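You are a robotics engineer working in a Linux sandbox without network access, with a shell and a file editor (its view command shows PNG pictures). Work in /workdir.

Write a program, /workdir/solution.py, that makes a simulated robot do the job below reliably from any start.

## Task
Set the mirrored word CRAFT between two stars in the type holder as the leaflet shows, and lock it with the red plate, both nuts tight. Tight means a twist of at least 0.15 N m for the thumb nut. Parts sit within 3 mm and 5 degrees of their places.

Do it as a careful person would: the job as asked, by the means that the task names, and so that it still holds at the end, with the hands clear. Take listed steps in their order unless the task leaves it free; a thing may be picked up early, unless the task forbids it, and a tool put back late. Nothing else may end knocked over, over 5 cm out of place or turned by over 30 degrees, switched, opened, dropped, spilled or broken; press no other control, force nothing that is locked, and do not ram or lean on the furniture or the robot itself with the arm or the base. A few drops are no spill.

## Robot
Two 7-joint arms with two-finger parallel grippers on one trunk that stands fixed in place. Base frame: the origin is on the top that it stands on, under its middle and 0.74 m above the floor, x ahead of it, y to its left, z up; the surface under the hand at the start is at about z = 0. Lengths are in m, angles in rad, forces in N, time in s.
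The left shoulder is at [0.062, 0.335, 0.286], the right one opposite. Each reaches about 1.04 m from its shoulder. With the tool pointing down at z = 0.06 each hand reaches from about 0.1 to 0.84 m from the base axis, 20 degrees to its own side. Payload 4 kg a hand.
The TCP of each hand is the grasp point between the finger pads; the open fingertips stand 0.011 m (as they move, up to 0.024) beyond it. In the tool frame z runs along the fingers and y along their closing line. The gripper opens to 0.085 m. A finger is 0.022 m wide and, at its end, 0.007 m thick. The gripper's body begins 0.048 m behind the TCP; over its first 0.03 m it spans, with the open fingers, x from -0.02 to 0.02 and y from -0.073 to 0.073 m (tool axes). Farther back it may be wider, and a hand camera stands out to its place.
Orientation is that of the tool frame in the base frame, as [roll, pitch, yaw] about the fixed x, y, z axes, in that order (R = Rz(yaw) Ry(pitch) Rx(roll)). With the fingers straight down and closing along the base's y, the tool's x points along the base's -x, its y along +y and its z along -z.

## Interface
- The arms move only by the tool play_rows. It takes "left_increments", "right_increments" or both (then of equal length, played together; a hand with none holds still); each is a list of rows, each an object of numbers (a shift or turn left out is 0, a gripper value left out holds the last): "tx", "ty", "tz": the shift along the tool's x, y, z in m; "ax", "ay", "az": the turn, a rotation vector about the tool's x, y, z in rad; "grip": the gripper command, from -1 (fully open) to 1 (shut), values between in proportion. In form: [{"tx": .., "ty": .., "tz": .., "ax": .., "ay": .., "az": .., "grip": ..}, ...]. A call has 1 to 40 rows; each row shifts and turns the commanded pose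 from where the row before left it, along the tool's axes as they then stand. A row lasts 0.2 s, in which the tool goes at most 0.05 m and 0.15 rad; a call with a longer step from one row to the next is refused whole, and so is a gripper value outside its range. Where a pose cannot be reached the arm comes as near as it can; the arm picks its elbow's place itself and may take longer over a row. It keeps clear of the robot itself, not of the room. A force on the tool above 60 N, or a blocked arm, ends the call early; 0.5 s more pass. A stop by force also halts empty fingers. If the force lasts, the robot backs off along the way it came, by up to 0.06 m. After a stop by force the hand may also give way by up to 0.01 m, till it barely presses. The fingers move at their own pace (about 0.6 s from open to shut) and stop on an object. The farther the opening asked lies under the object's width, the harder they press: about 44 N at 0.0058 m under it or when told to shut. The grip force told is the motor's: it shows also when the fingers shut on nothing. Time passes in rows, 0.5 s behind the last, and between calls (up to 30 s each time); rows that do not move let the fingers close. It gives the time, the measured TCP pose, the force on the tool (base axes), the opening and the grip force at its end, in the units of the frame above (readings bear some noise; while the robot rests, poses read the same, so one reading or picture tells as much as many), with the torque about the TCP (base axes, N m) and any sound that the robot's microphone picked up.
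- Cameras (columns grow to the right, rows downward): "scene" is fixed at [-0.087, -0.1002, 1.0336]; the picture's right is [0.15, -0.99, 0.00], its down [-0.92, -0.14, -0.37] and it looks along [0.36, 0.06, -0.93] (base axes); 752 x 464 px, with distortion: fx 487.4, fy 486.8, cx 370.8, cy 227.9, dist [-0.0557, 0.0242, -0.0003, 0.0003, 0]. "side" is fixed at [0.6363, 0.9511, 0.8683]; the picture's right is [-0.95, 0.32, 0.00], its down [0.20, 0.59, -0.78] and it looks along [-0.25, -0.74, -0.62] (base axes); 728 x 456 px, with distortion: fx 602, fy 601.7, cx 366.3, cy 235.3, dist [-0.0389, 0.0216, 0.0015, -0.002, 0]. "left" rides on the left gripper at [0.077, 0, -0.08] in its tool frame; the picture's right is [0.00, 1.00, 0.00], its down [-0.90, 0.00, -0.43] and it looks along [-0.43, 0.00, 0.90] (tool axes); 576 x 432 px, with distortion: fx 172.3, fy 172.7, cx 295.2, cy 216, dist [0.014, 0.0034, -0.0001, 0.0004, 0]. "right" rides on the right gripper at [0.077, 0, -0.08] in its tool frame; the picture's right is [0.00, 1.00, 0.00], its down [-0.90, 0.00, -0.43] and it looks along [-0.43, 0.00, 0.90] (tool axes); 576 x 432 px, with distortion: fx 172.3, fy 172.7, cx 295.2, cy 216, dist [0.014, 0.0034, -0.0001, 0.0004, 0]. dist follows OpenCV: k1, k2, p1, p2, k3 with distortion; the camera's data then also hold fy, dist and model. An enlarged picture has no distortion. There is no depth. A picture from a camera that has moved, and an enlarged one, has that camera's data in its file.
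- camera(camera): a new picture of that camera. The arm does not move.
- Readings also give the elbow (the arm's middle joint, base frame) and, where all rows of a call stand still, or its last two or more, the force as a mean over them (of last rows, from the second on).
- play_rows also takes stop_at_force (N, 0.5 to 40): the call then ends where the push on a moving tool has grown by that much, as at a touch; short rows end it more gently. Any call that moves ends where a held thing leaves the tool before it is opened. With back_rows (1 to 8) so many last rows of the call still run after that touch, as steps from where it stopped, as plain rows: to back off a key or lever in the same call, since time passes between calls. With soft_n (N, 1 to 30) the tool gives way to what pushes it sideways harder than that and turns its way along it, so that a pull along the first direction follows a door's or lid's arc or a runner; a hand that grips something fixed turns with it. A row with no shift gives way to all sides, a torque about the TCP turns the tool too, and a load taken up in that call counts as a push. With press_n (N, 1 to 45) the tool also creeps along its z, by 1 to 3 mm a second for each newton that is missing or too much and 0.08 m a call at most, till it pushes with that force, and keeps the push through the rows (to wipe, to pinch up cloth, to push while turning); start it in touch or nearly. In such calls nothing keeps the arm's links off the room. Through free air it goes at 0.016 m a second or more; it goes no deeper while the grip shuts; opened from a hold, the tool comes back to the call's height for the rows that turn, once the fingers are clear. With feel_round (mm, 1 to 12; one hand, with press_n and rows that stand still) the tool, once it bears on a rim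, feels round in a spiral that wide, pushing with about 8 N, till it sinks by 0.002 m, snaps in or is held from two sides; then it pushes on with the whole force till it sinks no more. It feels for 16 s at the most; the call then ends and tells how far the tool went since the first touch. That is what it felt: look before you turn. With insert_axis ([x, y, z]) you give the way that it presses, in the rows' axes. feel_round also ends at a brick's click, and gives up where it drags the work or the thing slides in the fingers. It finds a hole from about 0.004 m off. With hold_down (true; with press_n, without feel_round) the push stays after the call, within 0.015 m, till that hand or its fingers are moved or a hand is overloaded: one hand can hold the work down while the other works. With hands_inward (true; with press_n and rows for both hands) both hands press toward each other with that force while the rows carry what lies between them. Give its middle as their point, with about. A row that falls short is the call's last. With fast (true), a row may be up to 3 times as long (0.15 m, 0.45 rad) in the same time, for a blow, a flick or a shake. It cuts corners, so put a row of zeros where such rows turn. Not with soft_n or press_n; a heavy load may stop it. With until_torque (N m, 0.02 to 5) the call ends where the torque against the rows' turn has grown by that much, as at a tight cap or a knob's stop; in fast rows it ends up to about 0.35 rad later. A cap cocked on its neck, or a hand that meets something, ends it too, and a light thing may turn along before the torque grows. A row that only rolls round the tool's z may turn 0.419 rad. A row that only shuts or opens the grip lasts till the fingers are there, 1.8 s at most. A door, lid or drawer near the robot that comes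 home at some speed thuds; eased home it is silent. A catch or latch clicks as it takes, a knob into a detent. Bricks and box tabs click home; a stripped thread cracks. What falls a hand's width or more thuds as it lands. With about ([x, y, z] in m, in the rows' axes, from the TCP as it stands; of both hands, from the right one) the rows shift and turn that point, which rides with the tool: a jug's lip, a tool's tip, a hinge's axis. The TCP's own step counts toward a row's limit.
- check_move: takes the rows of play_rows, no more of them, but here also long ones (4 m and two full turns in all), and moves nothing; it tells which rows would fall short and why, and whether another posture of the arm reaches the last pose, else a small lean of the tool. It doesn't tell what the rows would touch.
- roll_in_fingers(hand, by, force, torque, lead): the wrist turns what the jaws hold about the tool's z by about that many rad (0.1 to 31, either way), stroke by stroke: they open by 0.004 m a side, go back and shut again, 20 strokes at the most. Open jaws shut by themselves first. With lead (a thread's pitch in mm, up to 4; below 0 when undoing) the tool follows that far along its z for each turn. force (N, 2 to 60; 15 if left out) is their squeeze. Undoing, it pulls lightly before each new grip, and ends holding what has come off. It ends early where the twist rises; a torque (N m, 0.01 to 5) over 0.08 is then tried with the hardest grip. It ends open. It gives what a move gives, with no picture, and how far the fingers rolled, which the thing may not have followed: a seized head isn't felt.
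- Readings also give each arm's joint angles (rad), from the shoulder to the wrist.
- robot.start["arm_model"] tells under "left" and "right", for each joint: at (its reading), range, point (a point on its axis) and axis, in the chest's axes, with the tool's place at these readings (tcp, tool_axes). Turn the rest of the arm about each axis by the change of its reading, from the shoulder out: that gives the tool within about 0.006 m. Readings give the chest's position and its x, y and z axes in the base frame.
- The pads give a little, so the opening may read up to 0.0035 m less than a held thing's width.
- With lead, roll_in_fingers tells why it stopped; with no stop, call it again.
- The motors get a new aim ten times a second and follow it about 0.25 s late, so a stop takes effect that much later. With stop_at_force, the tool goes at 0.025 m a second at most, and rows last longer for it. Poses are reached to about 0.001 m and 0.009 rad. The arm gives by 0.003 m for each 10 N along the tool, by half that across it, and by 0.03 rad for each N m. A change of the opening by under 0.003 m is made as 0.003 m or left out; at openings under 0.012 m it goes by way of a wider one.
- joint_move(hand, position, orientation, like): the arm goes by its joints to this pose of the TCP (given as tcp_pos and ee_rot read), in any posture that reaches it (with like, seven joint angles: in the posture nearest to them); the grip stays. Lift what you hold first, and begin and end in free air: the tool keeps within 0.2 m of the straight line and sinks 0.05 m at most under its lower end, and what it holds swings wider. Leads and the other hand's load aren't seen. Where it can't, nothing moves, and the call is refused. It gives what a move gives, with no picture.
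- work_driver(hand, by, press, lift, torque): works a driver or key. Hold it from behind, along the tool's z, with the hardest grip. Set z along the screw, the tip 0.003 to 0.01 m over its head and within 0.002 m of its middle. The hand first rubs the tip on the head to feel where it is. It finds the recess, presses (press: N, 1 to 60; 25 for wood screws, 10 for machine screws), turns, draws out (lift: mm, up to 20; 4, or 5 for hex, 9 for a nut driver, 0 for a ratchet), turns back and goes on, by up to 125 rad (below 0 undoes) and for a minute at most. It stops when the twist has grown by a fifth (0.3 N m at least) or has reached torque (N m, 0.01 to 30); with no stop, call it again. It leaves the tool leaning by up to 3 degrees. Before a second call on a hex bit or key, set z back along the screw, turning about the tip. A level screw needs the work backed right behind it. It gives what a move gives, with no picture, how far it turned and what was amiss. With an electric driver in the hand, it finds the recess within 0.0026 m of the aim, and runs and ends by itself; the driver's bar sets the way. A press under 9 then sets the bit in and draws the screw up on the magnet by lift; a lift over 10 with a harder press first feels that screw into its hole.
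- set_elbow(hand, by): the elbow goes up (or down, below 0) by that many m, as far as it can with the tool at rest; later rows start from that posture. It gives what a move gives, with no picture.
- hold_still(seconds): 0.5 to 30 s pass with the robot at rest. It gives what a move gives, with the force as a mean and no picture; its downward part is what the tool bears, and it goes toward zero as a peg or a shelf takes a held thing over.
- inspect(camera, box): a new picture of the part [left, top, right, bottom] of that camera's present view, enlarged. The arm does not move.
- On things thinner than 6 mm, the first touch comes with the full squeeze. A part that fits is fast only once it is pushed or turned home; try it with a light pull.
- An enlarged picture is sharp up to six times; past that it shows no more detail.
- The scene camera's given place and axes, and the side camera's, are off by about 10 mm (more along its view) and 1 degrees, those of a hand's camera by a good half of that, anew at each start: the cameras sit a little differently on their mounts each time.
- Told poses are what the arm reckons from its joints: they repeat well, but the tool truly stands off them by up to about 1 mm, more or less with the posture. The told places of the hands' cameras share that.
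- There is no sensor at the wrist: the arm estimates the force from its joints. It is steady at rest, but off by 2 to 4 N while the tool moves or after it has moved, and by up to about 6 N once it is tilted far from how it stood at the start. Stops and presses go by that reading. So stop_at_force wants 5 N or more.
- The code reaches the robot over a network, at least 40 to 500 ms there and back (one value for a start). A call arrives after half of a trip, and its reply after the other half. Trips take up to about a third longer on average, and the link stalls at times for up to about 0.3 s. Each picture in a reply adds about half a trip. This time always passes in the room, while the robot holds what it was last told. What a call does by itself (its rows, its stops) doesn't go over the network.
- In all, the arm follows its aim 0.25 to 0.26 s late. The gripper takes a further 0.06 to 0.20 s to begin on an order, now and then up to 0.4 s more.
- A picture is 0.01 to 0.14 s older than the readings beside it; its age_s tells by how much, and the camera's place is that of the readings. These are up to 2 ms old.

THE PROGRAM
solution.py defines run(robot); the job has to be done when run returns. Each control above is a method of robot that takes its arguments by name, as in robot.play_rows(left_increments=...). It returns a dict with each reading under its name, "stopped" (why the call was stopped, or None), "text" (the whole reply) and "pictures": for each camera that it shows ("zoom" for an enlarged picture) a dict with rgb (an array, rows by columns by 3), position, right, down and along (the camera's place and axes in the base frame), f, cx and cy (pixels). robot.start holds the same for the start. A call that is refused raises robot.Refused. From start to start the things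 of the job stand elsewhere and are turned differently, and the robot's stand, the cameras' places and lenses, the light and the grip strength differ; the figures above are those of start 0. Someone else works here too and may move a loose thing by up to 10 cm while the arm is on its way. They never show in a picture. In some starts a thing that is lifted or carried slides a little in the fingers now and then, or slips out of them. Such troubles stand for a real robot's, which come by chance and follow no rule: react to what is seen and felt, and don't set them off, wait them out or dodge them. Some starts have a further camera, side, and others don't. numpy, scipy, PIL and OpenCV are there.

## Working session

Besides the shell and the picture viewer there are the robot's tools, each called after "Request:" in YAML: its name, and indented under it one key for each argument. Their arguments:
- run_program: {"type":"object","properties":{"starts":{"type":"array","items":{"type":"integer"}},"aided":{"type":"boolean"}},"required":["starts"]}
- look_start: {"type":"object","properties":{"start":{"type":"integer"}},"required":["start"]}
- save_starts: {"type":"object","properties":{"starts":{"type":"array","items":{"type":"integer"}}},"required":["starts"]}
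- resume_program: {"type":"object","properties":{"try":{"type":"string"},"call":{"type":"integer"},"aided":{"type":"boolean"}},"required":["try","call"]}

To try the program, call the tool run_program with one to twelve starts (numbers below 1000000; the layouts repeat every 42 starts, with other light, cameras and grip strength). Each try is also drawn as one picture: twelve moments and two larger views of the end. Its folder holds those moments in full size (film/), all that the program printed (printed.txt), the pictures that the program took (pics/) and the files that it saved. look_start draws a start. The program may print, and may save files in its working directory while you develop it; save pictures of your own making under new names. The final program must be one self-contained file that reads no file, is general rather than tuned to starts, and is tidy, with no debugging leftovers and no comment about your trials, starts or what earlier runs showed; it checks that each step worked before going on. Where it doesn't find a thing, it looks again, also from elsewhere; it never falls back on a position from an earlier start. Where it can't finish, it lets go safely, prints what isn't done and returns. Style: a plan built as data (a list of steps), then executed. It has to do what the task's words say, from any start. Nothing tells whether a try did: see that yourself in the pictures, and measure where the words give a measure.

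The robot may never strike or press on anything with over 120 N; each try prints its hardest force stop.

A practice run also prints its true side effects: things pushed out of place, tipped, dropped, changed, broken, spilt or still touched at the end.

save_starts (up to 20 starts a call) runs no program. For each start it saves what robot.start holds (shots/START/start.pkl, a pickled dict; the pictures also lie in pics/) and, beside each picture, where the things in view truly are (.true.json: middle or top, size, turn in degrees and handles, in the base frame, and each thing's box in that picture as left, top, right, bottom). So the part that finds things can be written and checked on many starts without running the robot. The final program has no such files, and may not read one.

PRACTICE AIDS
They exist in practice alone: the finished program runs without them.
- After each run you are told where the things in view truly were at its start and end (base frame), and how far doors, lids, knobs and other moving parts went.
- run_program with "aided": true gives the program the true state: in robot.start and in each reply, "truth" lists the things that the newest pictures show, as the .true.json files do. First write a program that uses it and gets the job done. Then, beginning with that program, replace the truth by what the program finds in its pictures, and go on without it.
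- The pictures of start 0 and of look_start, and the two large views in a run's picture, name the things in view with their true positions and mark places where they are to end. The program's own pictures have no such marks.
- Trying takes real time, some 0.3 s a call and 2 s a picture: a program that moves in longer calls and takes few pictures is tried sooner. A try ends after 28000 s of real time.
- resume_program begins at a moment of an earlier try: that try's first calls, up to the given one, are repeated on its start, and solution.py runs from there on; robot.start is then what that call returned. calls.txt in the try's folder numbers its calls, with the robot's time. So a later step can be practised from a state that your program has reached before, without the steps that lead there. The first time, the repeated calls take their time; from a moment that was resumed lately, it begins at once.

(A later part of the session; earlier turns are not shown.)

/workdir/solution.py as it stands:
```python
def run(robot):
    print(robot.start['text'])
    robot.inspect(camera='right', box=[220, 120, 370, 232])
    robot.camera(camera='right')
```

```bash
cd /workdir; cat dev/p4_job.py
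```

```text
# ---------------------------------------------------------------- handling things

ATTEMPTS = 10           # for each step
HOVER = 0.05            # how high the underside of a load travels over the table
TOUCH = 8               # the force (N) that ends a guarded move
TIGHT = 0.15            # the twist (N m) that a nut has to resist
FINGER_ROOM = 0.012     # how much wider than a thing the fingers come down round it
LEANS = np.radians([0, 8, 16, 24, 32, 40, 48, 56, -8, -16, -24, -32, -40])
ROUND_NUT = 0.033       # the opening at which the fingers swing freely round a nut
UPRIGHT_REACH = 0.706   # how far from its shoulder a hand can work while it points straight down
RETRIES = [shift(x * MM, y * MM) for x, y in ((0, 0), (0, 0), (0, 0.8), (0, -0.8), (0.8, 0), (-0.8, 0))]
LOOSELY = (0.0008, 0.0008, 0.001, 0.012, 0.012, 0.012)
CLOSELY = (0.0005, 0.0004, 0.001, 0.008, 0.008, 0.008)


@dataclass
class Grip:
    """A way to hold a thing."""
    pose: np.ndarray    # of the tool, in the thing's frame
    width: float
    final: bool         # whether the thing can be put in its place from this grip
    cost: float


def grip_at(width, tips, yaw, lean, final, along=0, aside=0):
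    """A grip with the lowest corner of the fingertips at a given height (mm) on the thing."""
    height = tips + 8 * np.cos(lean) + 11 * abs(np.sin(lean))
    pose = tool_pose(along * MM, aside * MM, height * MM, yaw, lean) @ shift(z=0.008 - fingertip(width * MM))
    return Grip(pose, width * MM, final, 2 * abs(lean) + 3 * (not final) + tips / 3 + abs(along) / 100)


def grips_for(model):
    """The grips on a thing that stands upright."""
    if model is PLATE:
        rail = (PLATE_WIDTH - WINDOW_WIDTH) / 2
        return [grip_at(PLATE_WIDTH - 2 * abs(aside), tips, yaw, lean, lean < 0.3 and not aside, along, aside)
                for yaw in (0, np.pi) for lean in LEANS[:4] for tips in (1.2, 3.2) for along in (0, -25, 25, -50, 50)
                for aside in (0, (PLATE_WIDTH - rail) / 2, (rail - PLATE_WIDTH) / 2)]
    if model is NUT:
        return [grip_at(NUT_WIDTH, 3, yaw, lean, lean == 0) for yaw in np.arange(24) * np.pi / 12 for lean in LEANS]
    width = BLOCK_WIDTH[model.name]
    clear_of_neighbour = (22 - width) / 2 + 1
    return ([grip_at(BLOCK_BODY, 12, yaw, 0, True, clear_of_neighbour) for yaw in (0, np.pi)]
            + [grip_at(width if k % 2 else BLOCK_BODY, 11, k * np.pi / 2, lean, False)
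               for k in range(4) for lean in LEANS])


def resting(model, pose):
    """The pose, turned as it is, with the thing's lowest corner on the table at the origin."""
    pose = shift(*-pose[:3, 3]) @ pose
    return raised(pose, -min(solid.at(pose).corners()[:, 2].min() for solid in model.shape()))


def rightings(model, grip):
    """The poses in which a thing can be set down from a grip with the hand off the table, the most upright first."""
    ideal = np.clip(np.arctan2(grip.pose[2, 0], 0.01 - grip.pose[2, 2]), LEANS.min(), LEANS.max())
    balls = hand_balls(grip.width)
    for lean in sorted({ideal, *LEANS}, key=lambda lean: abs(lean - ideal)):
        pose = resting(model, tool_pose(0, 0, 0, 0, lean) @ inverse(grip.pose))
        if (carry(pose @ grip.pose, balls[:, :3])[:, 2] - balls[:, 3]).min() > 0.001:
            yield pose


def pinch(points):
    """How pads that close along y, with their tips at the origin, meet the points: middle, width and firmness."""
    x, y, z = points[(np.abs(points[:, 0]) < 0.0125) & (points[:, 2] < 0.0015)].T
    on_pad = (np.abs(x) < 0.0095) & (z < -0.0015) & (z > -0.024)
    if not on_pad.any():
        return 0, 0, 0
    contacts = [np.c_[x, z][on_pad & (side * y > (side * y).max() - 0.0008)] for side in (-1, 1)]
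    count = min(map(len, contacts))
    facing = count and np.linalg.norm(contacts[0].mean(0) - contacts[1].mean(0)) < 0.25 * np.ptp(y)
    return (y.min() + y.max()) / 2, np.ptp(y), np.sqrt(count) * facing


def any_grips(thing):
    """The grips on a thing however it lies: wherever two opposite faces or edges of it meet the pads."""
    slim = (1, 1 if thing.model.repeat else 0.25, 1)        # a round thing is held through its middle only
    shape = [replace(solid, half=solid.half * slim).at(thing.pose) for solid in thing.model.shape()]
    bodies = [shape] + [[rail] for rail in shape if rail.half.max() > 0.1]
    normals = {tuple(axis.round(6)) for solid in shape for axis in solid.pose[:3, :3].T}
    lines = {(np.arctan2(-x, y), slope) for x, y, z in normals for slope in (0, np.arcsin(z))
             if abs(slope) < 0.65 and abs(z) < 0.95}
    for points in (np.vstack([solid.surface(0.002) for solid in body]) for body in bodies):
        for (yaw, slope), flip, lean in product(lines, (0, np.pi), LEANS):
            frame = shift(*points.mean(0)) @ turn(z=yaw) @ turn(x=slope) @ tool_pose(0, 0, 0, flip, lean)
            local = carry(inverse(frame), points)
            for along, depth in product(np.arange(-12, 13, 4) * MM, np.arange(-9, 10, 2) * MM):
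                middle, width, firmness = pinch(local - (along, 0, depth))
                if firmness > 2 and width + FINGER_ROOM < FULL_OPENING:
                    tool = frame @ shift(along, middle, depth - fingertip(width))
                    yield Grip(inverse(thing.pose) @ tool, width, False, 0.5 * abs(lean) + abs(slope) + 12 / firmness)


def hovering(tool, height=HOVER):
    """The pose drawn back along the fingers till it is about that much higher."""
    return tool @ shift(z=-height / max(-tool[2, 2], 0.7))


def overviews(cell, tool, model):
    """Poses, turned like the tool, from which the holder is in view past a load of that kind."""
    middle = upright(cell.one(HOLDER).pose, 0.14)
    lean = cell.arms[0].posture(tool)[4]
    level = tool_pose(*middle[:3, 3], heading(tool @ DOWN))
    offsets = [shift(y=side * 0.065) for side in (-1, 1)] if model is PLATE else [shift(-0.042)]
    return [level @ offset @ turn(y=lean) for offset in offsets]


def best_overview(cell, arm, tool, model, obstacles, balls):
    return min(((arm.strain([pose], obstacles, balls), pose) for pose in overviews(cell, tool, model)), key=first)


def picking_strain(cell, arm, thing, pose, grip, ignore=()):
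    """How awkward it is to come down round the thing at that pose, close on it and lift it."""
    tool = pose @ grip.pose
    obstacles = cell.obstacles(arm, [thing, *ignore], other_parked=True) + [(TABLE_TOP, 0.001)]
    balls = np.vstack([hand_balls(grip.width + FINGER_ROOM), hand_balls(grip.width)])
    strain = arm.strain([hovering(tool, height) for height in (0, HOVER / 4, HOVER / 2, HOVER)], obstacles, balls)
    if strain == np.inf:
        return strain
    return max(strain, arm.strain([hovering(tool)], obstacles, arm.balls(grip.width, thing, inverse(grip.pose))))


def placing_strain(cell, arm, thing, grip, seat):
    tool = cell.one(HOLDER).pose @ seat @ grip.pose
    obstacles = cell.obstacles(arm, cell.things, other_parked=True)
    balls = arm.balls(grip.width, thing, inverse(grip.pose))
    return (arm.strain([tool, raised(tool, HOVER)], obstacles, balls)
            + 0.5 * best_overview(cell, arm, tool, thing.model, obstacles, balls)[0])


def placings(cell, thing, seats):
    """(cost, arm, grip, seat) for each arm and final grip with which the thing can be brought to one of the seats."""
    for arm in cell.arms:
        strains = {}
        for grip in (grip for grip in grips_for(thing.model) if grip.final):
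            tools = [tuple((seat @ grip.pose).round(4).flat) for seat in seats]
            strains.update((tool, placing_strain(cell, arm, thing, grip, seat))
                           for tool, seat in zip(tools, seats) if tool not in strains)
            strain, seat = min(zip(map(strains.get, tools), seats), key=first)
            if strain < np.inf:
                yield strain + grip.cost + 0.6 * (arm is not cell.active), arm, grip, seat


def free_spots(cell, arm, thing, grip):
    """(cost, pose) for clear places on the table where the arm can set the thing down, the nearest first."""
    solids = solids_of(other for other in cell.things if other is not thing) + TRUNK
    outline, room = load_balls(thing.model.solids[0])[:, :3], 0.035 if thing.model is PLATE else 0.06
    places = [shift(x, y) for x in np.arange(0.18, 0.64, 0.03) for y in np.arange(-0.27, 0.28, 0.03)]
    places = [place for place in places if distance(place, solids) > room]
    places.sort(key=lambda place: apart(place, thing.pose))
    for lying, place, yaw in product(rightings(thing.model, grip), places, np.arange(8) * np.pi / 4):
        pose = place @ turn(z=yaw) @ lying
        if min(solid.distance(carry(pose, outline)).min() for solid in solids) > room:
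            strain = picking_strain(cell, arm, thing, pose, grip)
            if strain < np.inf:
                yield strain + 3 * apart(place, thing.pose) + 4 * tilt(lying), pose


def best_rescue(cell, thing, ignore=()):
    """(cost, thing, arm, grip) for the best way to take up a fallen thing so that it can be stood up."""
    nearby = [solid for solid in solids_of(other for other in cell.things if other not in (thing, *ignore))
              if distance(thing.pose, [solid]) < 0.1]
    options = []
    for grip in any_grips(thing):
        balls = hand_balls(grip.width + FINGER_ROOM)
        centres = carry(thing.pose @ grip.pose, balls[:, :3])
        if all((solid.distance(centres) > balls[:, 3]).all() for solid in (TABLE_TOP, *nearby)):
            cost = grip.cost + 4 * tilt(next(rightings(thing.model, grip), DOWN))
            options += [(cost + 0.6 * (arm is not cell.active), arm, grip) for arm in cell.arms]
    best = np.inf, thing, None, None
    for cost, arm, grip in sorted(options, key=first):
        if cost < best[0]:
            cost += picking_strain(cell, arm, thing, thing.pose, grip, ignore)
            best = min(best, (cost, thing, arm, grip), key=first)
    return best


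def choose(cell, model, seats):
    """The best way on for a loose thing of this kind: (thing, arm, grip, goal).

    The goal is one of the seats, or, if the grip is not a final one, a spot from where a final one works.
    """
    def direct(thing, pose):
        return min(((cost + picking_strain(cell, arm, thing, pose, grip), thing, arm, grip, seat)
                    for cost, arm, grip, seat in finals), key=first)

    def by_way_of_spot(cost, thing, arm, grip):
        spots = islice(free_spots(cell, arm, thing, grip), 400) if cost < np.inf else ()
        ways = ((cost + strain + direct(thing, pose)[0], thing, arm, replace(grip, final=False), pose)
                for strain, pose in spots)
        return min(islice((way for way in ways if way[0] < np.inf), 30), key=first, default=(np.inf,))

    things = cell.loose(model)
    finals = list(placings(cell, things[0], seats))
    if not finals:
        raise Setback(f"no hand can reach the place of the {model.name}")
    best = min((direct(thing, thing.pose) for thing in things), key=first)
    if best[0] == np.inf:
        picks = sorted(((picking_strain(cell, arm, thing, thing.pose, grip) + grip.cost, thing, arm, grip)
                        for thing in things for arm in cell.arms for grip in grips_for(model)), key=first)
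        best = next((way for way in (by_way_of_spot(*pick) for pick in picks[:4]) if way[0] < np.inf), best)
    if best[0] == np.inf:
        cell.shift_away(things[0])
        raise Setback(f"no way is found to bring the {model.name} to its place")
    return best[1:]


def approach(cell, arm, thing, grip):
    """Hover over the thing and measure it; tells whether it lies as it was thought to."""
    expected = thing.pose
    arm.grip(grip.width + FINGER_ROOM)
    arm.travel(hovering(expected @ grip.pose))
    if thing.model is PLATE:
        cell.measure_plate(arm)
    else:
        found = cell.recognise(arm, expected, expected=thing)
        if found.model is not thing.model:
            cell.lose(thing)
            raise arm.failure(arm.pose, f"does not see the {thing.model.name} where it was")
        thing.pose = found.pose if thing.model is not NUT else shift(*found.pose[:3, 3] - expected[:3, 3]) @ expected
    return near(thing.pose, expected, 0.015, 0.2)


def descend(arm, tool, name):
    """Bring the open fingers down round a thing."""
    if apart(arm.pose, hovering(tool)) > 0.03:
        arm.travel(hovering(tool))
    arm.straight(hovering(tool, 0.024))
    arm.settle(hovering(tool, 0.024), LOOSELY)
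    if arm.straight(tool, 0.004, stop_at_force=TOUCH) and not near(arm.pose, tool, 0.002, 0.03):
        raise arm.failure(tool, f"met something on its way down to the {name}")


def take(cell, arm, thing, grip):
    try:
        descend(arm, thing.pose @ grip.pose, thing.model.name)
        arm.grip(0)
        if not (0.003 if thing.fallen else grip.width - 0.0045) < arm.opening < grip.width + 0.003:
            raise arm.failure(arm.pose, f"did not close its fingers on the {thing.model.name}")
    except Setback:
        cell.lose(thing)
        raise
    hold = inverse(arm.pose) @ thing.pose
    arm.load, arm.hold = thing, shift(y=-(hold @ grip.pose)[1, 3]) @ hold
    top = hovering(arm.aim)
    if thing.fallen or thing.model is PLATE:
        arm.straight(raised(arm.aim, 0.014), 0.01)
    arm.straight(top, 0.01)


def release(arm):
    arm.load = None
    arm.grip(min(arm.opening + FINGER_ROOM, FULL_OPENING))
    arm.straight(hovering(arm.aim))


def put_down(cell, arm, pose):
    """Set the load down on the table; if it cannot be stood up, how it comes to lie has to be seen anew."""
    thing, tool = arm.load, pose @ inverse(arm.hold)
    arm.travel(hovering(tool))
    if not arm.straight(raised(tool, 0.008), 0.004, stop_at_force=TOUCH):
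        arm.straight(raised(tool, -0.002), 0.001, stop_at_force=TOUCH)
    if tilt(pose) > 0.45:
        cell.lose(thing)
    thing.pose, thing.fallen = upright(thing.pose, 0), False
    release(arm)


def put_aside(cell, arm):
    load = arm.load
    places = islice(free_spots(cell, arm, load, Grip(inverse(arm.hold), arm.opening, False, 0)), 100)
    right_here = shift(*load.pose[:2, 3]) @ resting(load.model, load.pose)
    put_down(cell, arm, min(places, key=first, default=(0, right_here))[1])


def fetch(cell, model, seats):
    """Get a thing of this kind into a grip from which it can be seated.  Gives the arm and the seat."""
    for _ in range(6):
        thing, arm, grip, goal = choose(cell, model, seats)
        cell.use(arm)
        if approach(cell, arm, thing, grip):
            take(cell, arm, thing, grip)
            if grip.final:
                return arm, goal
            put_down(cell, arm, goal)
    raise Setback(f"the {model.name} cannot be got hold of")


def view_holder(cell, arm, tool):
    """Measure the holder from over it, with the tool turned about as given."""
    for _ in range(3):
        balls = arm.balls(arm.opening, arm.load, arm.hold)
        arm.travel(best_overview(cell, arm, tool, arm.load and arm.load.model, cell.obstacles(arm), balls)[1])
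< truncated lines 297-314 >
... arm.straight(goal(0), 0.0015, stop_at_force=TOUCH):      # a first touch may be a mere graze
            arm.straight(goal(0), 0.0015, stop_at_force=TOUCH)
    return arm.pose[2, 3] - goal(0)[2, 3]


def leave_seated(cell, arm, seat):
    """Let the load go in its seat."""
    thing = arm.load
    thing.seat, thing.pose = seat, cell.one(HOLDER).pose @ seat
    release(arm)
    return thing


def sits_well(thing, seat):
    miss = np.abs(step_between(seat, thing.seat))
    return thing.in_sight and miss[:2].max() < 0.002 and miss[5] < 0.07


def stud_reach(cell, holder):
    """How far out an arm has to reach for the farther stud of a holder at that pose."""
    return max(min(apart(holder @ nut_seat(end, 0), shift(*arm.shoulder)) for arm in cell.arms) for end in (-1, 1))


def handier_place(cell):
    """If a stud is too far out for an upright hand: a clear place for the holder, close by, where it is not."""
    holder = cell.one(HOLDER)
    if holder and stud_reach(cell, holder.pose) > UPRIGHT_REACH + 0.006:
        solids = solids_of(thing for thing in cell.things if thing is not holder and thing.seat is None)
        for length, angle in product((0.015, 0.025, 0.035, 0.042), np.arange(24) * np.pi / 12):
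            pose = shift(length * np.cos(angle), length * np.sin(angle)) @ holder.pose
            outline = np.vstack([solid.at(pose).surface(0.01) for solid in HOLDER.solids])
            if stud_reach(cell, pose) < UPRIGHT_REACH and min(s.distance(outline).min() for s in solids) > 0.01:
                return pose
    return None


def nut_seat(end, height):
    return shift(end * STUD_X * MM, 0, height * MM)


def turning_tool(cell, end, height, yaw):
    """The tool's pose round a nut whose underside is at that height (mm) on its stud."""
    return cell.one(HOLDER).pose @ nut_seat(end, height) @ grip_at(NUT_WIDTH, 3.5, yaw, 0, True).pose


def turning_options(cell, end):
    """(cost, arm, yaw, swing) for each range in which a wrist can swing to and fro over the stud."""
    yaws, balls = np.arange(24) * np.pi / 12, hand_balls(0.04)
    for arm in cell.arms:
        obstacles = cell.obstacles(arm, cell.seated() + cell.all(HOLDER), other_parked=True)
        tools = [turning_tool(cell, end, PLATE_TOP, yaw) for yaw in yaws]
        strains = np.array([arm.strain([tool, raised(tool, HOVER)], obstacles, balls) for tool in tools])
        for start, steps in product(range(len(yaws)), (10, 8, 6, 4)):
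            spin = arm.posture(tools[start - steps // 2])[3]
            cost = strains[start - np.arange(steps + 1)].max() + 0.2 * abs(spin) - 0.15 * steps
            if cost < np.inf:
                yield cost + 0.6 * (arm is not cell.active), arm, yaws[start], yaws[steps]


# ---------------------------------------------------------------- the steps

def block_seat(index):
    """Where a block belongs: the row starts at the holder's free end."""
    widths = [BLOCK_WIDTH[glyph] for glyph in WORD[::-1]]
    play = (SLOT_ROOM - sum(widths)) / 2 if index == len(WORD) - 1 else 0
    return shift((sum(widths[:index]) + widths[index] / 2 + play - SLOT_ROOM / 2) * MM, 0, SLOT_FLOOR * MM)


def locate_leaflet(cell):
    """The leaflet and the wall behind it are what the arms have to keep clear of."""
    for arm in cell.arms:
        arm.straight(raised(arm.pose, SURVEY_HEIGHT - arm.pose[2, 3]), 0.03)
        arm.untwist()
    for bearing in (None, 0.2, -0.1, -0.4):
        for arm in cell.arms if bearing else ():
            arm.travel(arm.pose_at([0.4, bearing * arm.outward, SURVEY_HEIGHT, 0, 0.3, 0]))
        score, pose = max(map(cell.find_leaflet, cell.all_views()), key=first)
        if score > 0.42:
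            return cell.note(LEAFLET, pose)
    raise Setback("the leaflet cannot be found")


def locate_parts(cell):
    """Look round, first from over the place of work, till all the parts are known."""
    let_go(cell)
    for model in cell.missing():
        if model in cell.lost and model.tint:
            cell.seek(model)
    arm, poses = cell.views_round(cell.active.pose, 0.22) if cell.active else (None, [])
    viewpoints = chain(((arm, pose) for pose in poses[-1:]), cell.viewpoints(cell.arms))
    cell.fresh = cell.survey(lambda: not cell.missing(), viewpoints)
    if not cell.fresh:
        cell.things = [thing for thing in cell.things if thing.model not in SMALL or thing.seat is not None
                       or len(cell.all(thing.model)) <= NEEDED[thing.model]]        # one too many may be misread
        cell.lost.update({model: shift(0.4) for model in cell.missing() if model not in cell.lost})
        raise Setback("not to be seen: " + ", ".join(model.name for model in cell.missing()))


def stand_up(cell):
    """Take up a thing that has fallen over or onto something, and stand it on a clear spot."""
    fallen = [thing for thing in cell.things if thing.fallen]
    cost, thing, arm, grip = min((best_rescue(cell, thing) for thing in fallen), key=first)
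    if cost == np.inf:
        neighbours = [other for other in cell.things if other.model in set(SMALL) & set(NEEDED) and not other.fallen
                      and (other.seat is None or not plate_on(cell)) and distance(other.pose, thing.solids()) < 0.05]
        if neighbours and best_rescue(cell, thing, neighbours)[0] < np.inf:
            return cell.shift_away(min(neighbours, key=lambda other: apart(other.pose, thing.pose)))
        cell.lose(thing)
        raise Setback(f"the fingers cannot get at the fallen {thing.model.name}")
    cell.use(arm)
    arm.grip(grip.width + FINGER_ROOM)
    arm.travel(hovering(thing.pose @ grip.pose))
    take(cell, arm, thing, grip)
    put_aside(cell, arm)


def draw_holder_near(cell):
    """Slide the holder over the table, held by its flanks."""
    def strain(arm, grip):
        return sum(picking_strain(cell, arm, holder, pose, grip, cell.seated()) for pose in (holder.pose, place))

    holder, place = cell.one(HOLDER), handier_place(cell)
    grips = [grip_at(HOLDER_WIDTH, 6, yaw, 0, True, along) for yaw in (0, np.pi) for along in (0, -40, 40, -80, 80)]
    cost, arm, grip = min(((strain(arm, grip) + grip.cost, arm, grip) for arm in cell.arms for grip in grips),
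                          key=first)
    if cost == np.inf:
        raise Setback("there is no way to take hold of the holder")
    slide = place @ inverse(holder.pose)
    cell.use(arm)
    arm.grip(grip.width + FINGER_ROOM)
    view_holder(cell, arm, holder.pose @ grip.pose)
    descend(arm, cell.one(HOLDER).pose @ grip.pose, "holder")
    arm.grip(0)
    start = arm.pose
    arm.straight(slide @ arm.aim, 0.003, stop_at_force=3 * TOUCH)
    cell.note(HOLDER, shift(*(arm.pose - start)[:2, 3]) @ cell.one(HOLDER).pose)
    release(arm)
    view_holder(cell, arm, arm.pose)


def set_block(cell, index):
    model, seat = BLOCKS[WORD[::-1][index]], block_seat(index)
    arm, _ = fetch(cell, model, [seat])
    half = BLOCK_WIDTH[model.name] / 2 * MM
    for offset in RETRIES:
        view_holder(cell, arm, cell.one(HOLDER).pose @ seat @ inverse(arm.hold))
        cell.measure_load(arm)
        row_end = max([thing.seat[0, 3] + thing.model.solids[0].half[0] for thing in cell.seated()]
                      + [-SLOT_ROOM / 2 * MM])
        play = min(0.002, (SLOT_ROOM / 2 * MM - row_end) / 2 - half)
        entry = shift(row_end + play + half - seat[0, 3], 0, 0.0005) @ seat
        left = lower_onto(cell, arm, offset @ entry, (HOLDER_TOP - SLOT_FLOOR + 2) * MM)
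        if left < 0.004:
            break
        arm.straight(raised(arm.pose, 0.03))
    else:
        raise Setback(f"block {model.name} does not go into the slot")
    if index < len(WORD) - 1:
        slide = cell.one(HOLDER).pose[:3, 0] * (seat[0, 3] - entry[0, 3] - 0.0003)
        unpressed = raised(arm.aim, max(arm.pose[2, 3] - arm.aim[2, 3], 0))
        arm.straight(shift(*slide) @ unpressed, 0.001, stop_at_force=TOUCH)
    block = leave_seated(cell, arm, seat)
    view_holder(cell, arm, arm.pose)
    if not sits_well(block, seat):
        cell.lose(block)
        raise Setback(f"block {model.name} does not sit in its place")


def lay_plate(cell):
    seats = [shift(z=HOLDER_TOP * MM) @ turn(z=yaw) for yaw in (0, np.pi)]
    arm, seat = fetch(cell, PLATE, seats)
    for offset in RETRIES:
        view_holder(cell, arm, cell.one(HOLDER).pose @ seat @ inverse(arm.hold))
        cell.measure_load(arm)
        if lower_onto(cell, arm, offset @ seat, (STUD_TOP - HOLDER_TOP + 4) * MM) < 0.003:
            break
        arm.straight(raised(arm.pose, 0.03))
    else:
        raise Setback("the plate does not go down over the studs")
    leave_seated(cell, arm, seat)
    view_holder(cell, arm, arm.pose)


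def start_nut(cell, end):
    """Set a nut on its stud.  It has to stop on the thread, which it slides over if it is upside down."""
    seats = [nut_seat(end, THREAD_TOP - 4) @ turn(z=yaw) for yaw in np.arange(12) * np.pi / 6]
    arm, seat = fetch(cell, NUT, seats)
    for offset in RETRIES:
        view_holder(cell, arm, cell.one(HOLDER).pose @ seat @ inverse(arm.hold))
        cell.measure_load(arm)
        left = lower_onto(cell, arm, offset @ seat, (STUD_TOP - THREAD_TOP + 6.5) * MM)
        if left < 0.0065:
            break
        arm.straight(raised(arm.pose, 0.03))
    else:
        raise Setback("the nut does not go onto the stud")
    if left < 0.002:
        arm.hold = NUT.turned_over(arm.hold)
        raise Setback("the nut is upside down")
    leave_seated(cell, arm, nut_seat(end, THREAD_TOP))


def tighten_nut(cell, end):
    """Run the nut down with a light grip till it resists, then turn it with the full squeeze till the fingers slip."""
    nut = nut_on(cell, end)
    _, arm, yaw, swing = min(turning_options(cell, end), key=first, default=[None] * 4)
    if arm is None:
        raise Setback("there is no room to turn the nut")

    def tool(yaw, drop=0.0):
        return turning_tool(cell, end, nut.seat[2, 3] / MM - drop, yaw)

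    def swing_wrist(start, stop, drop=0.0):
        shares = np.linspace(0, 1, int(abs(stop - start) / 0.35) + 2)
        if arm.play([tool(start + (stop - start) * share, drop * share) for share in shares]):
            raise Setback("the wrist is hindered from turning the nut")
        nut.seat = raised(nut.seat, -drop * MM)

    cell.use(arm)
    arm.grip(ROUND_NUT)
    view_holder(cell, arm, tool(yaw))
    if nut.seat[2, 3] >= THREAD_TOP * MM and not nut.in_sight:
        cell.lose(nut)
        raise Setback("the nut is not on its stud")
    descend(arm, tool(yaw), "nut")
    while (way_down := nut.seat[2, 3] / MM - PLATE_TOP) > 0.2:
        arm.grip((NUT_WIDTH - 1.8) * MM)
        if arm.opening < (NUT_WIDTH - 1.3) * MM:
            raise Setback("the nut is not between the fingers")
        swing_wrist(yaw, yaw - swing, min(PITCH * swing / (2 * np.pi), way_down))
        arm.grip(ROUND_NUT)
        swing_wrist(yaw - swing, yaw)
    for _ in range(int(25 / swing)):
        reply = arm.call("roll_in_fingers", hand=arm.side, by=swing - 0.2, torque=TIGHT, lead=PITCH)
        swing_wrist(yaw - step_between(tool(yaw), arm.pose)[5], yaw)
        if "torque asked" in (reply["stopped"] or ""):
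            break
    else:
        raise Setback("the nut does not get tight")
    arm.grip(0)
    arm.straight(tool(yaw - 1))
    arm.grip(ROUND_NUT)
    arm.straight(raised(arm.aim, 0.02))
    arm.grip(0.012)
    arm.straight(raised(arm.aim, -0.016), 0.002, stop_at_force=6)
    underside = arm.pose[2, 3] - fingertip(arm.opening) - NUT_TOP * MM
    arm.straight(raised(arm.aim, 0.04))
    if underside > (PLATE_TOP + 2) * MM:
        nut.seat[2, 3] = underside
        raise Setback("the nut is stuck above the plate")
    nut.tight = True


def let_go(cell):
    """Get the fingers up and empty; a load is set down on a clear spot."""
    for arm in cell.arms:
        if not arm.load and arm.opening < 0.06 and arm.pose[2, 3] < 0.08:
            arm.grip(arm.opening + FINGER_ROOM)
        if arm.pose[2, 3] < 0.08:
            arm.straight(hovering(arm.pose, 0.085 - arm.pose[2, 3]))
        if arm.load:
            put_aside(cell, arm)


def stand_clear(cell):
    let_go(cell)
    for arm in sorted(cell.arms, key=lambda arm: arm is not cell.active):
        cell.park(arm)


def leaflet_known(cell):
    return cell.one(LEAFLET)


def parts_known(cell):
    return cell.fresh and not cell.missing()


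def all_upright(cell):
    return not any(thing.fallen for thing in cell.things)


def holder_handy(cell):
    return handier_place(cell) is None


def block_set(cell, index):
    return sum(thing.model.name in BLOCKS for thing in cell.seated()) > index


def plate_on(cell):
    return any(thing.model is PLATE for thing in cell.seated())


def nut_on(cell, end):
    return next((thing for thing in cell.seated() if thing.model is NUT and end * thing.seat[0, 3] > 0), None)


def nut_tight(cell, end):
    return nut_on(cell, end) and nut_on(cell, end).tight


def hands_clear(cell):
    return all(not arm.load and cell.is_parked(arm) for arm in cell.arms)


@dataclass(frozen=True)
class Step:
    title: str
    action: Callable
    holds: Callable         # whether what the step is for is, or still is, the case
    arguments: tuple = ()


PLAN = [
    Step("find the leaflet", locate_leaflet, leaflet_known),
    Step("find the parts", locate_parts, parts_known),
    Step("stand up what has fallen", stand_up, all_upright),
    Step("draw the holder within reach", draw_holder_near, holder_handy),
    *(Step(f"set block {index + 1}, {glyph}", set_block, block_set, (index,))
      for index, glyph in enumerate(WORD[::-1])),
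    Step("lay the plate on", lay_plate, plate_on),
    Step("put a nut on the stud at the free end", start_nut, nut_on, (-1,)),
    Step("tighten the nut at the free end", tighten_nut, nut_tight, (-1,)),
    Step("put a nut on the stud at the handle", start_nut, nut_on, (1,)),
    Step("tighten the nut at the handle", tighten_nut, nut_tight, (1,)),
    Step("take the hands away", stand_clear, hands_clear),
]


def undone(cell):
    return [step for step in PLAN if not step.holds(cell, *step.arguments)]


def carry_out(cell, step):
    """Try a step; tells whether it ran without a setback."""
    try:
        step.action(cell, *step.arguments)
    except Exception as setback:        # a reckoning that fails on an unusable picture is a setback, too
        print(f"Setback in '{step.title}': {setback}")
        cell.fresh = False
        return False
    print(f"Done: {step.title}")
    return True


def run(robot):
    """Always do the first step of the plan that does not hold, so that what comes undone is done again."""
    cell, tries = Cell(robot), Counter()
    while (steps := undone(cell)) and tries[steps[0]] < ATTEMPTS:
        tries[steps[0]] += 0.25 if carry_out(cell, steps[0]) else 1
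    if steps:
        any(carry_out(cell, PLAN[-1]) for _ in range(3))
        print("Not done:", "; ".join(step.title for step in undone(cell)))
```

```bash
cd /workdir; cp dev/bak/045/solution.py solution.py; sed -n 290,318p dev/p4_job.py; cat dev/p2_arm.py
```

```text
def view_holder(cell, arm, tool):
    """Measure the holder from over it, with the tool turned about as given."""
    for _ in range(3):
        balls = arm.balls(arm.opening, arm.load, arm.hold)
        arm.travel(best_overview(cell, arm, tool, arm.load and arm.load.model, cell.obstacles(arm), balls)[1])
        if cell.measure_holder(arm):
            return
        if not cell.survey(lambda: cell.all(HOLDER), cell.viewpoints([arm])):
            break
    raise Setback("the holder is no longer where it was")


def lower_onto(cell, arm, seat, mouth):
    """Bring the load down into its seat; mouth is how high over that it is still free.  Gives the height left."""
    def goal(height):
        return raised(cell.one(HOLDER).pose @ seat @ inverse(arm.hold), height)

    above = HOVER - seat[2, 3]
    arm.travel(goal(above))
    arm.settle(goal(above), LOOSELY)
    if not arm.straight(goal(mouth), 0.004, stop_at_force=TOUCH):
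        arm.settle(goal(mouth), CLOSELY)
        if arm.straight(goal(0), 0.0015, stop_at_force=TOUCH):      # a first touch may be a mere graze
            arm.straight(goal(0), 0.0015, stop_at_force=TOUCH)
    return arm.pose[2, 3] - goal(0)[2, 3]




# ---------------------------------------------------------------- moving

DOWN = turn(x=np.pi)
UPPER_ARM, FOREARM, WRIST_TO_TCP = 0.4208, 0.3143, 0.3095
FULL_OPENING = 0.085
CAMERA = shift(0.077, 0, -0.0814) @ turn(y=np.radians(-25.5)) @ turn(z=np.pi / 2)      # in the tool frame
POLE = [*(cuboid((-46, 46), (-19, 19), (0, 80)).at(turn(z=k * np.pi / 4)) for k in range(4)),
        cuboid((-125, 76), (-28, 28), (80, 110)), cuboid((-50, 14), (-22, 22), (80, 760))]
TRUNK = [*POLE, cuboid((-130, 70), (-130, 130), (700, 900))]
TABLE_TOP = cuboid((-2000, 2000), (-2000, 2000), (-100, 0))


class Setback(Exception):
    """Something did not go as planned; the step may be tried afresh."""


def tool_pose(x, y, z, yaw, lean=0.0):
    """The fingers pointing down, the camera's side heading along yaw and raised by lean."""
    return shift(x, y, z) @ turn(z=yaw) @ turn(y=-lean) @ DOWN


def fingertip(opening):
    """How far the fingertips stand beyond the TCP."""
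    return np.sqrt(0.0573 ** 2 - (opening / 2 - 0.0054) ** 2) - 0.0331


def rod(start, end, radius):
    along = end - start
    pose = shift(*(start + end) / 2)
    pose[:3, :3] = Rotation.align_vectors([along], [(0, 0, 1)])[0].as_matrix()
    return Solid(pose, np.array([0, 0, np.linalg.norm(along) / 2]), radius)


def gripper_solids(opening):
    """The parts of the gripper that its own camera sees, in the tool frame."""
    inner, tip = opening / 2 / MM, fingertip(opening) / MM
    solids = [cuboid((-22, 22), (-40, 40), (-85, -55))]
    for side in (-1, 1):
        solids += [cuboid((-12, 12), (side * inner, side * (inner + 16)), (tip - 42, tip + 1)),
                   cuboid((-21, 21), (side * min(inner, 10 + inner / 2), side * (inner + 36)), (-85, tip - 37))]
    return solids


def hand_balls(opening):
    """Balls (x, y, z, radius) that cover fingers, gripper, camera and wrist, in the tool frame."""
    inner, tip = opening / 2 / MM, fingertip(opening) / MM
    balls = [(0, 0, -80, 44), (0, 0, -120, 44), (77, 0, -85, 27), (-45, 0, -95, 24), (55, 0, -135, 40),
             (0, 0, -170, 46), (0, 0, -215, 46), (0, 0, -260, 46), (0, 0, -310, 56)]
    for side in (-1, 1):
        balls += [(x, side * (inner + 4), tip - 4, 4.5) for x in (-7, 0, 7)]
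        balls += [(0, side * (inner + 7), tip - 22, 12), (0, side * (inner + 12), tip - 52, 22)]
    return np.array(balls) * MM


def load_balls(solid):
    """Balls that cover a solid, in rows along its length."""
    radius = solid.half.min()
    ranges = [np.linspace(radius - half, half - radius, int(np.ceil(half / 0.012))) for half in solid.half]
    centres = carry(solid.pose, list(product(*ranges)))
    return np.c_[centres, np.full(len(centres), radius)]


class Arm:
    """One arm with its gripper and camera.

    Ways are planned in postures: the wrist's distance and bearing from the shoulder, the height of
    the TCP, the tool's turn from that bearing, its lean, and the slope of its closing line.
    """

    def __init__(self, cell, side):
        self.cell, self.side = cell, side
        self.outward = 1 if side == "left" else -1
        self.shoulder = np.array([0.06, 0.33 * self.outward, 0.286])
        self.column = rod(self.shoulder * (1, 1, 0), self.shoulder, 0.05)
        self.correction = np.eye(4)     # from the told pose of the camera to its true one
        self.calibrated = False
        self.aim = self.pose            # the commanded pose, which the tool follows in coarse steps
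        self.load = None                # the thing in the fingers
        self.hold = None                # its pose in the tool frame
        self.mishaps = []               # poses that it failed to get to

    def reading(self, name):
        return self.cell.readings[f"{self.side}_{name}"]

    @property
    def pose(self):
        pose = shift(*self.reading("tcp_pos"))
        pose[:3, :3] = Rotation.from_euler("xyz", self.reading("ee_rot")).as_matrix()
        return pose

    @property
    def opening(self):
        return self.reading("grip_width")

    def solids(self, posture=None):
        """The arm as it stands, or would stand in a posture."""
        pose, elbow = self.pose, np.array(self.reading("elbow"))
        if posture is not None:
            (pose,), (elbow,), _ = self.chain(posture[None])
        wrist, palm, eye = carry(pose, [(0, 0, -WRIST_TO_TCP), (0, 0, -0.05), (0.065, 0, -0.1)])
        return [self.column, rod(self.shoulder, elbow, 0.06), rod(elbow, wrist, 0.055), rod(wrist, palm, 0.05),
                rod(palm, eye, 0.045), cuboid((-22, 22), (-75, 75), (-80, 24)).at(pose)]

    # -- reckoning

    def posture(self, pose):
        out = carry(pose, (0, 0, -WRIST_TO_TCP))[:2] - self.shoulder[:2]
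        bearing = np.arctan2(out[1], out[0])
        return np.array([np.hypot(*out), bearing, pose[2, 3], wrap(heading(pose @ DOWN) - bearing),
                         np.arctan2(pose[2, 0], -pose[2, 2]), -np.arcsin(pose[2, 1])])

    def chain(self, postures):
        """Tool poses, elbows and wrists for rows of postures, with the elbow up."""
        radius, bearing, height, spin, lean, slope = postures.T
        poses = np.tile(np.eye(4), (len(postures), 1, 1))
        poses[:, :3, :3] = Rotation.from_euler("ZXY", np.c_[bearing + spin, slope, -lean]).as_matrix() @ DOWN[:3, :3]
        out, up = np.c_[np.cos(bearing), np.sin(bearing), 0 * bearing], np.array([0, 0, 1])
        rise = height - WRIST_TO_TCP * poses[:, 2, 2] - self.shoulder[2]
        wrists = self.shoulder + out * radius[:, None] + up * rise[:, None]
        poses[:, :3, 3] = wrists + WRIST_TO_TCP * poses[:, :3, 2]
        span = np.hypot(radius, rise)
        bend = (UPPER_ARM ** 2 + span ** 2 - FOREARM ** 2) / (2 * UPPER_ARM * span)
        pitch = (np.arctan2(rise, radius) + np.arccos(np.clip(bend, -1, 1)))[:, None]
        return poses, self.shoulder + UPPER_ARM * (out * np.cos(pitch) + up * np.sin(pitch)), wrists

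    def pose_at(self, posture):
        return self.chain(np.array([posture]))[0][0]

    def slack(self, postures, solids, balls):
        """For each posture: what is left of the arm's limits, and its distance from each solid."""
        poses, elbows, wrists = self.chain(postures)
        span = np.linalg.norm(wrists - self.shoulder, axis=1)
        forearm = np.einsum("nij,ni->nj", poses[:, :3, :3], wrists - elbows) / FOREARM     # in the tool frame
        roll = wrap(np.arctan2(forearm[:, 1], -forearm[:, 0] + 1e-9) - np.pi + postures[:, 3]) - postures[:, 3]
        elbow_out = ((elbows - self.shoulder) * (wrists - self.shoulder))[:, :2].sum(1) / postures[:, 0]
        limits = np.c_[span - 0.255, 0.727 - span, forearm[:, 2] + 0.37, (0.98 - forearm[:, 2]) * 0.5,
                       (2.75 - np.abs(roll)) * 0.1, (2.6 - np.abs(postures[:, 1])) * 0.1, elbow_out - 0.06]
        hand = np.einsum("nij,bj->nbi", poses[:, :3, :3], balls[:, :3]) + poses[:, None, :3, 3]
        links = [elbows + share * (end - elbows) for end in (wrists, self.shoulder) for share in (0.15, 0.4, 0.65)]
        centres, radii = np.hstack([hand, np.stack(links, 1)]), np.r_[balls[:, 3], [0.05] * len(links)]
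        return limits, np.array([(solid.distance(centres) - radii).min(1) for solid in solids]).T

    def balls(self, opening, load=None, hold=None):
        carried = [load_balls(load.model.solids[0].at(hold))] if load else []
        return np.vstack([hand_balls(opening), *carried])

    def strain(self, poses, obstacles, balls):
        """How awkward the worst of these poses is for the arm; infinite if one is out of the question."""
        solids, berths = zip(*obstacles)
        limits, gaps = self.slack(np.array([self.posture(pose) for pose in poses]), solids, balls)
        room = (gaps / berths).min()
        failures = sum(any(near(mishap, pose, 0.03, 0.2) for pose in poses) for mishap in self.mishaps)
        if limits.min() < 0 or room < 0.25 or failures > 1:
            return np.inf
        return 2 * max(0, 1 - room) + np.maximum(0, 1 - limits.min(0) / 0.06).sum() + 3 * failures

    def failure(self, goal, what):
        """The setback to raise when a goal is not got to; such poses are shunned from then on."""
        self.mishaps.append(goal)
        return Setback(f"the {self.side} arm {what}")

    def ways(self, goal):
        """Free ways to the goal, the shortest first, each as finely spaced postures."""
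        start, end = self.posture(self.pose), self.posture(goal)
        roll = self.reading("joint angles")[6] * self.outward
        start[3] = wrap(start[3] + roll) - roll
        solids, berths = zip(*self.cell.obstacles(self), (TABLE_TOP, 0.02))
        balls = self.balls(self.opening, self.load, self.hold)
        wanted = np.r_[np.zeros(7), berths]
        allowed = np.minimum(wanted, np.hstack(self.slack(np.array([start, end]), solids, balls)).min(0)) - 0.001
        low, high = np.minimum(start, end), np.maximum(start, end)
        low, high = low - (0.15, 0.4, 0, 0.8, 0.1, 0), high + (0.15, 0.4, 0.3, 0.8, 0.1, 0)
        random = np.random.default_rng(0)
        routes = [np.array([start, *random.uniform(low, high, (stops, 6)), end]) for stops in [0] + [1, 2] * 400]
        lengths = [np.linalg.norm(np.diff(route, axis=0) * (1, 0.5, 2, 0.12, 0.3, 0.3), axis=1) for route in routes]
        for route, legs in sorted(zip(routes, lengths), key=lambda pair: pair[1].sum()):
            way = np.vstack([np.linspace(a, b, int(leg / 0.012) + 2) for a, b, leg in zip(route, route[1:], legs)])
            if (np.hstack(self.slack(way, solids, balls)) >= allowed).all():
                yield way

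    # -- moving

    def rows(self, poses):
        """The rows that lead through the poses."""
        steps = (step_between(a, b) for a, b in zip([self.aim, *poses], poses))
        return [dict(zip(("tx", "ty", "tz", "ax", "ay", "az"), map(float, step))) for step in steps]

    def call(self, control, aim=None, **arguments):
        """Use a control of the robot that is to end at the aim, and notice if the load has gone."""
        try:
            reply = getattr(self.cell.robot, control)(**arguments)
        except self.cell.robot.Refused as refusal:
            raise Setback(f"the robot refused {control}: {refusal}") from refusal
        self.cell.readings.update(reply)
        miss = np.ones(6) if aim is None or reply["stopped"] else step_between(aim, self.pose)
        self.aim = aim @ nudge(0.3 * miss) if (np.abs(miss) < (0.004,) * 3 + (0.03,) * 3).all() else self.pose
        if self.load:
            self.load.pose = self.pose @ self.hold
            if self.opening < 0.003 or "left the tool" in (reply["stopped"] or ""):
                lost, self.load = self.load, None
                self.cell.lose(lost)
                raise Setback(f"the {lost.model.name} slipped out of the fingers")
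        return reply

    def elbows(self):
        """Where the elbow is, which swings sideways as the tool turns, and where it would be at its highest."""
        return np.array([self.reading("elbow"), self.chain(self.posture(self.pose)[None])[1][0]])

    def elbow_room(self):
        """What room each of the two elbows has before the wall and the leaflet."""
        solids = self.cell.walls() + solids_of(self.cell.all(LEAFLET))
        return np.min([solid.distance(self.elbows()) for solid in solids] + [np.ones(2)], axis=0) - 0.07

    def lift_elbow(self):
        self.call("set_elbow", self.aim, hand=self.side, by=0.3)

    def play(self, poses, **options):
        """Go through poses that are a row apart, as many a call as the elbow has room for.  Tells of a stop."""
        while poses:
            room, room_above = self.elbow_room()
            if room < min(0.07, room_above - 0.025):
                self.lift_elbow()
            steps = np.array([step_between(a, b) for a, b in zip([self.aim, *poses], poses[:40])])
            swings = np.cumsum(np.linalg.norm(steps.reshape(-1, 2, 3), axis=2) @ (0.7, 0.15))
            count = max(np.searchsorted(swings, max(self.elbow_room()[0], 0.04)), 1)
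            rows = {f"{self.side}_increments": self.rows(poses[:count])}
            if self.call("play_rows", poses[count - 1], **rows, **options)["stopped"]:
                return True
            poses = poses[count:]
        return False

    def paced(self, way, goal):
        """Poses along a way, a row apart."""
        poses = self.chain(way)[0]
        shifts = np.linalg.norm(np.diff(poses[:, :3, 3], axis=0), axis=1)
        turns = np.linalg.norm(np.diff(np.c_[way[:, 1] + way[:, 3], way[:, 4:]], axis=0), axis=1)
        effort = np.r_[0, np.cumsum(np.maximum(shifts / (0.022 if self.load else 0.045), turns / 0.125) + 1e-6)]
        marks = np.linspace(0, effort[-1], int(effort[-1]) + 2)[1:-1]
        postures = np.array([np.interp(marks, effort, column) for column in way.T]).T
        return [*(self.chain(postures)[0] if len(marks) else []), goal]

    def travel(self, goal):
        """Go to the goal through free air."""
        if np.linalg.norm(np.subtract(*self.elbows())) > 0.07 + 0.15 * abs(self.posture(self.pose)[3]):
            self.lift_elbow()
        for way in islice(self.ways(goal), 4):
            poses = self.paced(way, goal)
            sample = poses[::-max(2, len(poses) // 39 + 1)][::-1]
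            reply = self.cell.robot.check_move(**{f"{self.side}_increments": self.rows(sample)})
            if "fall short" not in reply["text"]:
                if self.play(poses) or not near(self.pose, goal, 0.01, 0.06):
                    raise self.failure(goal, "did not get where it was sent")
                return
        raise self.failure(goal, "finds no free way")

    def straight(self, goal, pace=0.015, **options):
        """Go to the goal in a straight line, pace m a row; tells whether it was stopped."""
        start, step = self.aim, step_between(self.aim, goal)
        count = int(max(np.linalg.norm(step[:3]) / pace, np.linalg.norm(step[3:]) / 0.1)) + 1
        stopped = self.play([start @ nudge(step * (k + 1) / count) for k in range(count)], **options)
        if not stopped and not near(self.pose, goal, 0.005, 0.06):
            raise self.failure(goal, "falls short")
        return stopped

    def untwist(self):
        """If the shoulder is turned over, where its first joint soon runs out, bring it to its usual side."""
        if self.reading("joint angles")[1] < 0:
            posture = np.r_[0.4, self.posture(self.pose)[1:3], 0, 0, 0]
            goal = self.pose_at(posture)
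            self.call("joint_move", goal, hand=self.side, position=goal[:3, 3].tolist(),
                      orientation=Rotation.from_matrix(goal[:3, :3]).as_euler("xyz").tolist(),
                      like=[-self.outward * float(posture[1]), 0.3, 0, 1.55, 0, 1.3, 0])

    def settle(self, goal, tolerance):
        """Close in on the goal till it is met within the tolerances for the six parts of a step."""
        for _ in range(4):
            if (np.abs(step_between(self.pose, goal)) < tolerance).all():
                return
            self.straight(goal)

    def grip(self, opening):
        command = float(np.clip(1 - 2 * opening / FULL_OPENING, -1, 1))
        self.call("play_rows", self.aim, **{f"{self.side}_increments": [{"grip": command}]})

    # -- looking

    def look(self, points=None, past_load=True):
        """A view from the hand, enlarged on the points if any are given; None if they are out of its sight."""
        if points is None:
            picture = self.cell.robot.camera(camera=self.side)["pictures"][self.side]
        else:
            lens = View(self.cell.robot.start["pictures"][self.side])
            size = np.array(lens.rgb.shape[1::-1])
            pixels = lens.pixels(points, self.pose @ CAMERA @ self.correction)
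            low, high = np.clip(pixels.min(0), 0, size), np.clip(pixels.max(0), 0, size)
            if (high - low).min() < 2:
                return None
            box = np.ceil(size * max(1 / 6, *(high - low) / size))
            corner = np.clip(np.round((low + high - box) / 2), 0, size - box)
            picture = self.cell.robot.inspect(camera=self.side, box=[int(n) for n in (*corner, *corner + box)])
            picture = picture["pictures"]["zoom"]
        view = View(picture, self.correction).without(self.load.solids() if self.load and past_load else [])
        return view.without(replace(solid, radius=0.001 if self.calibrated else 0.003).at(view.told @ inverse(CAMERA))
                            for solid in gripper_solids(self.opening))
```

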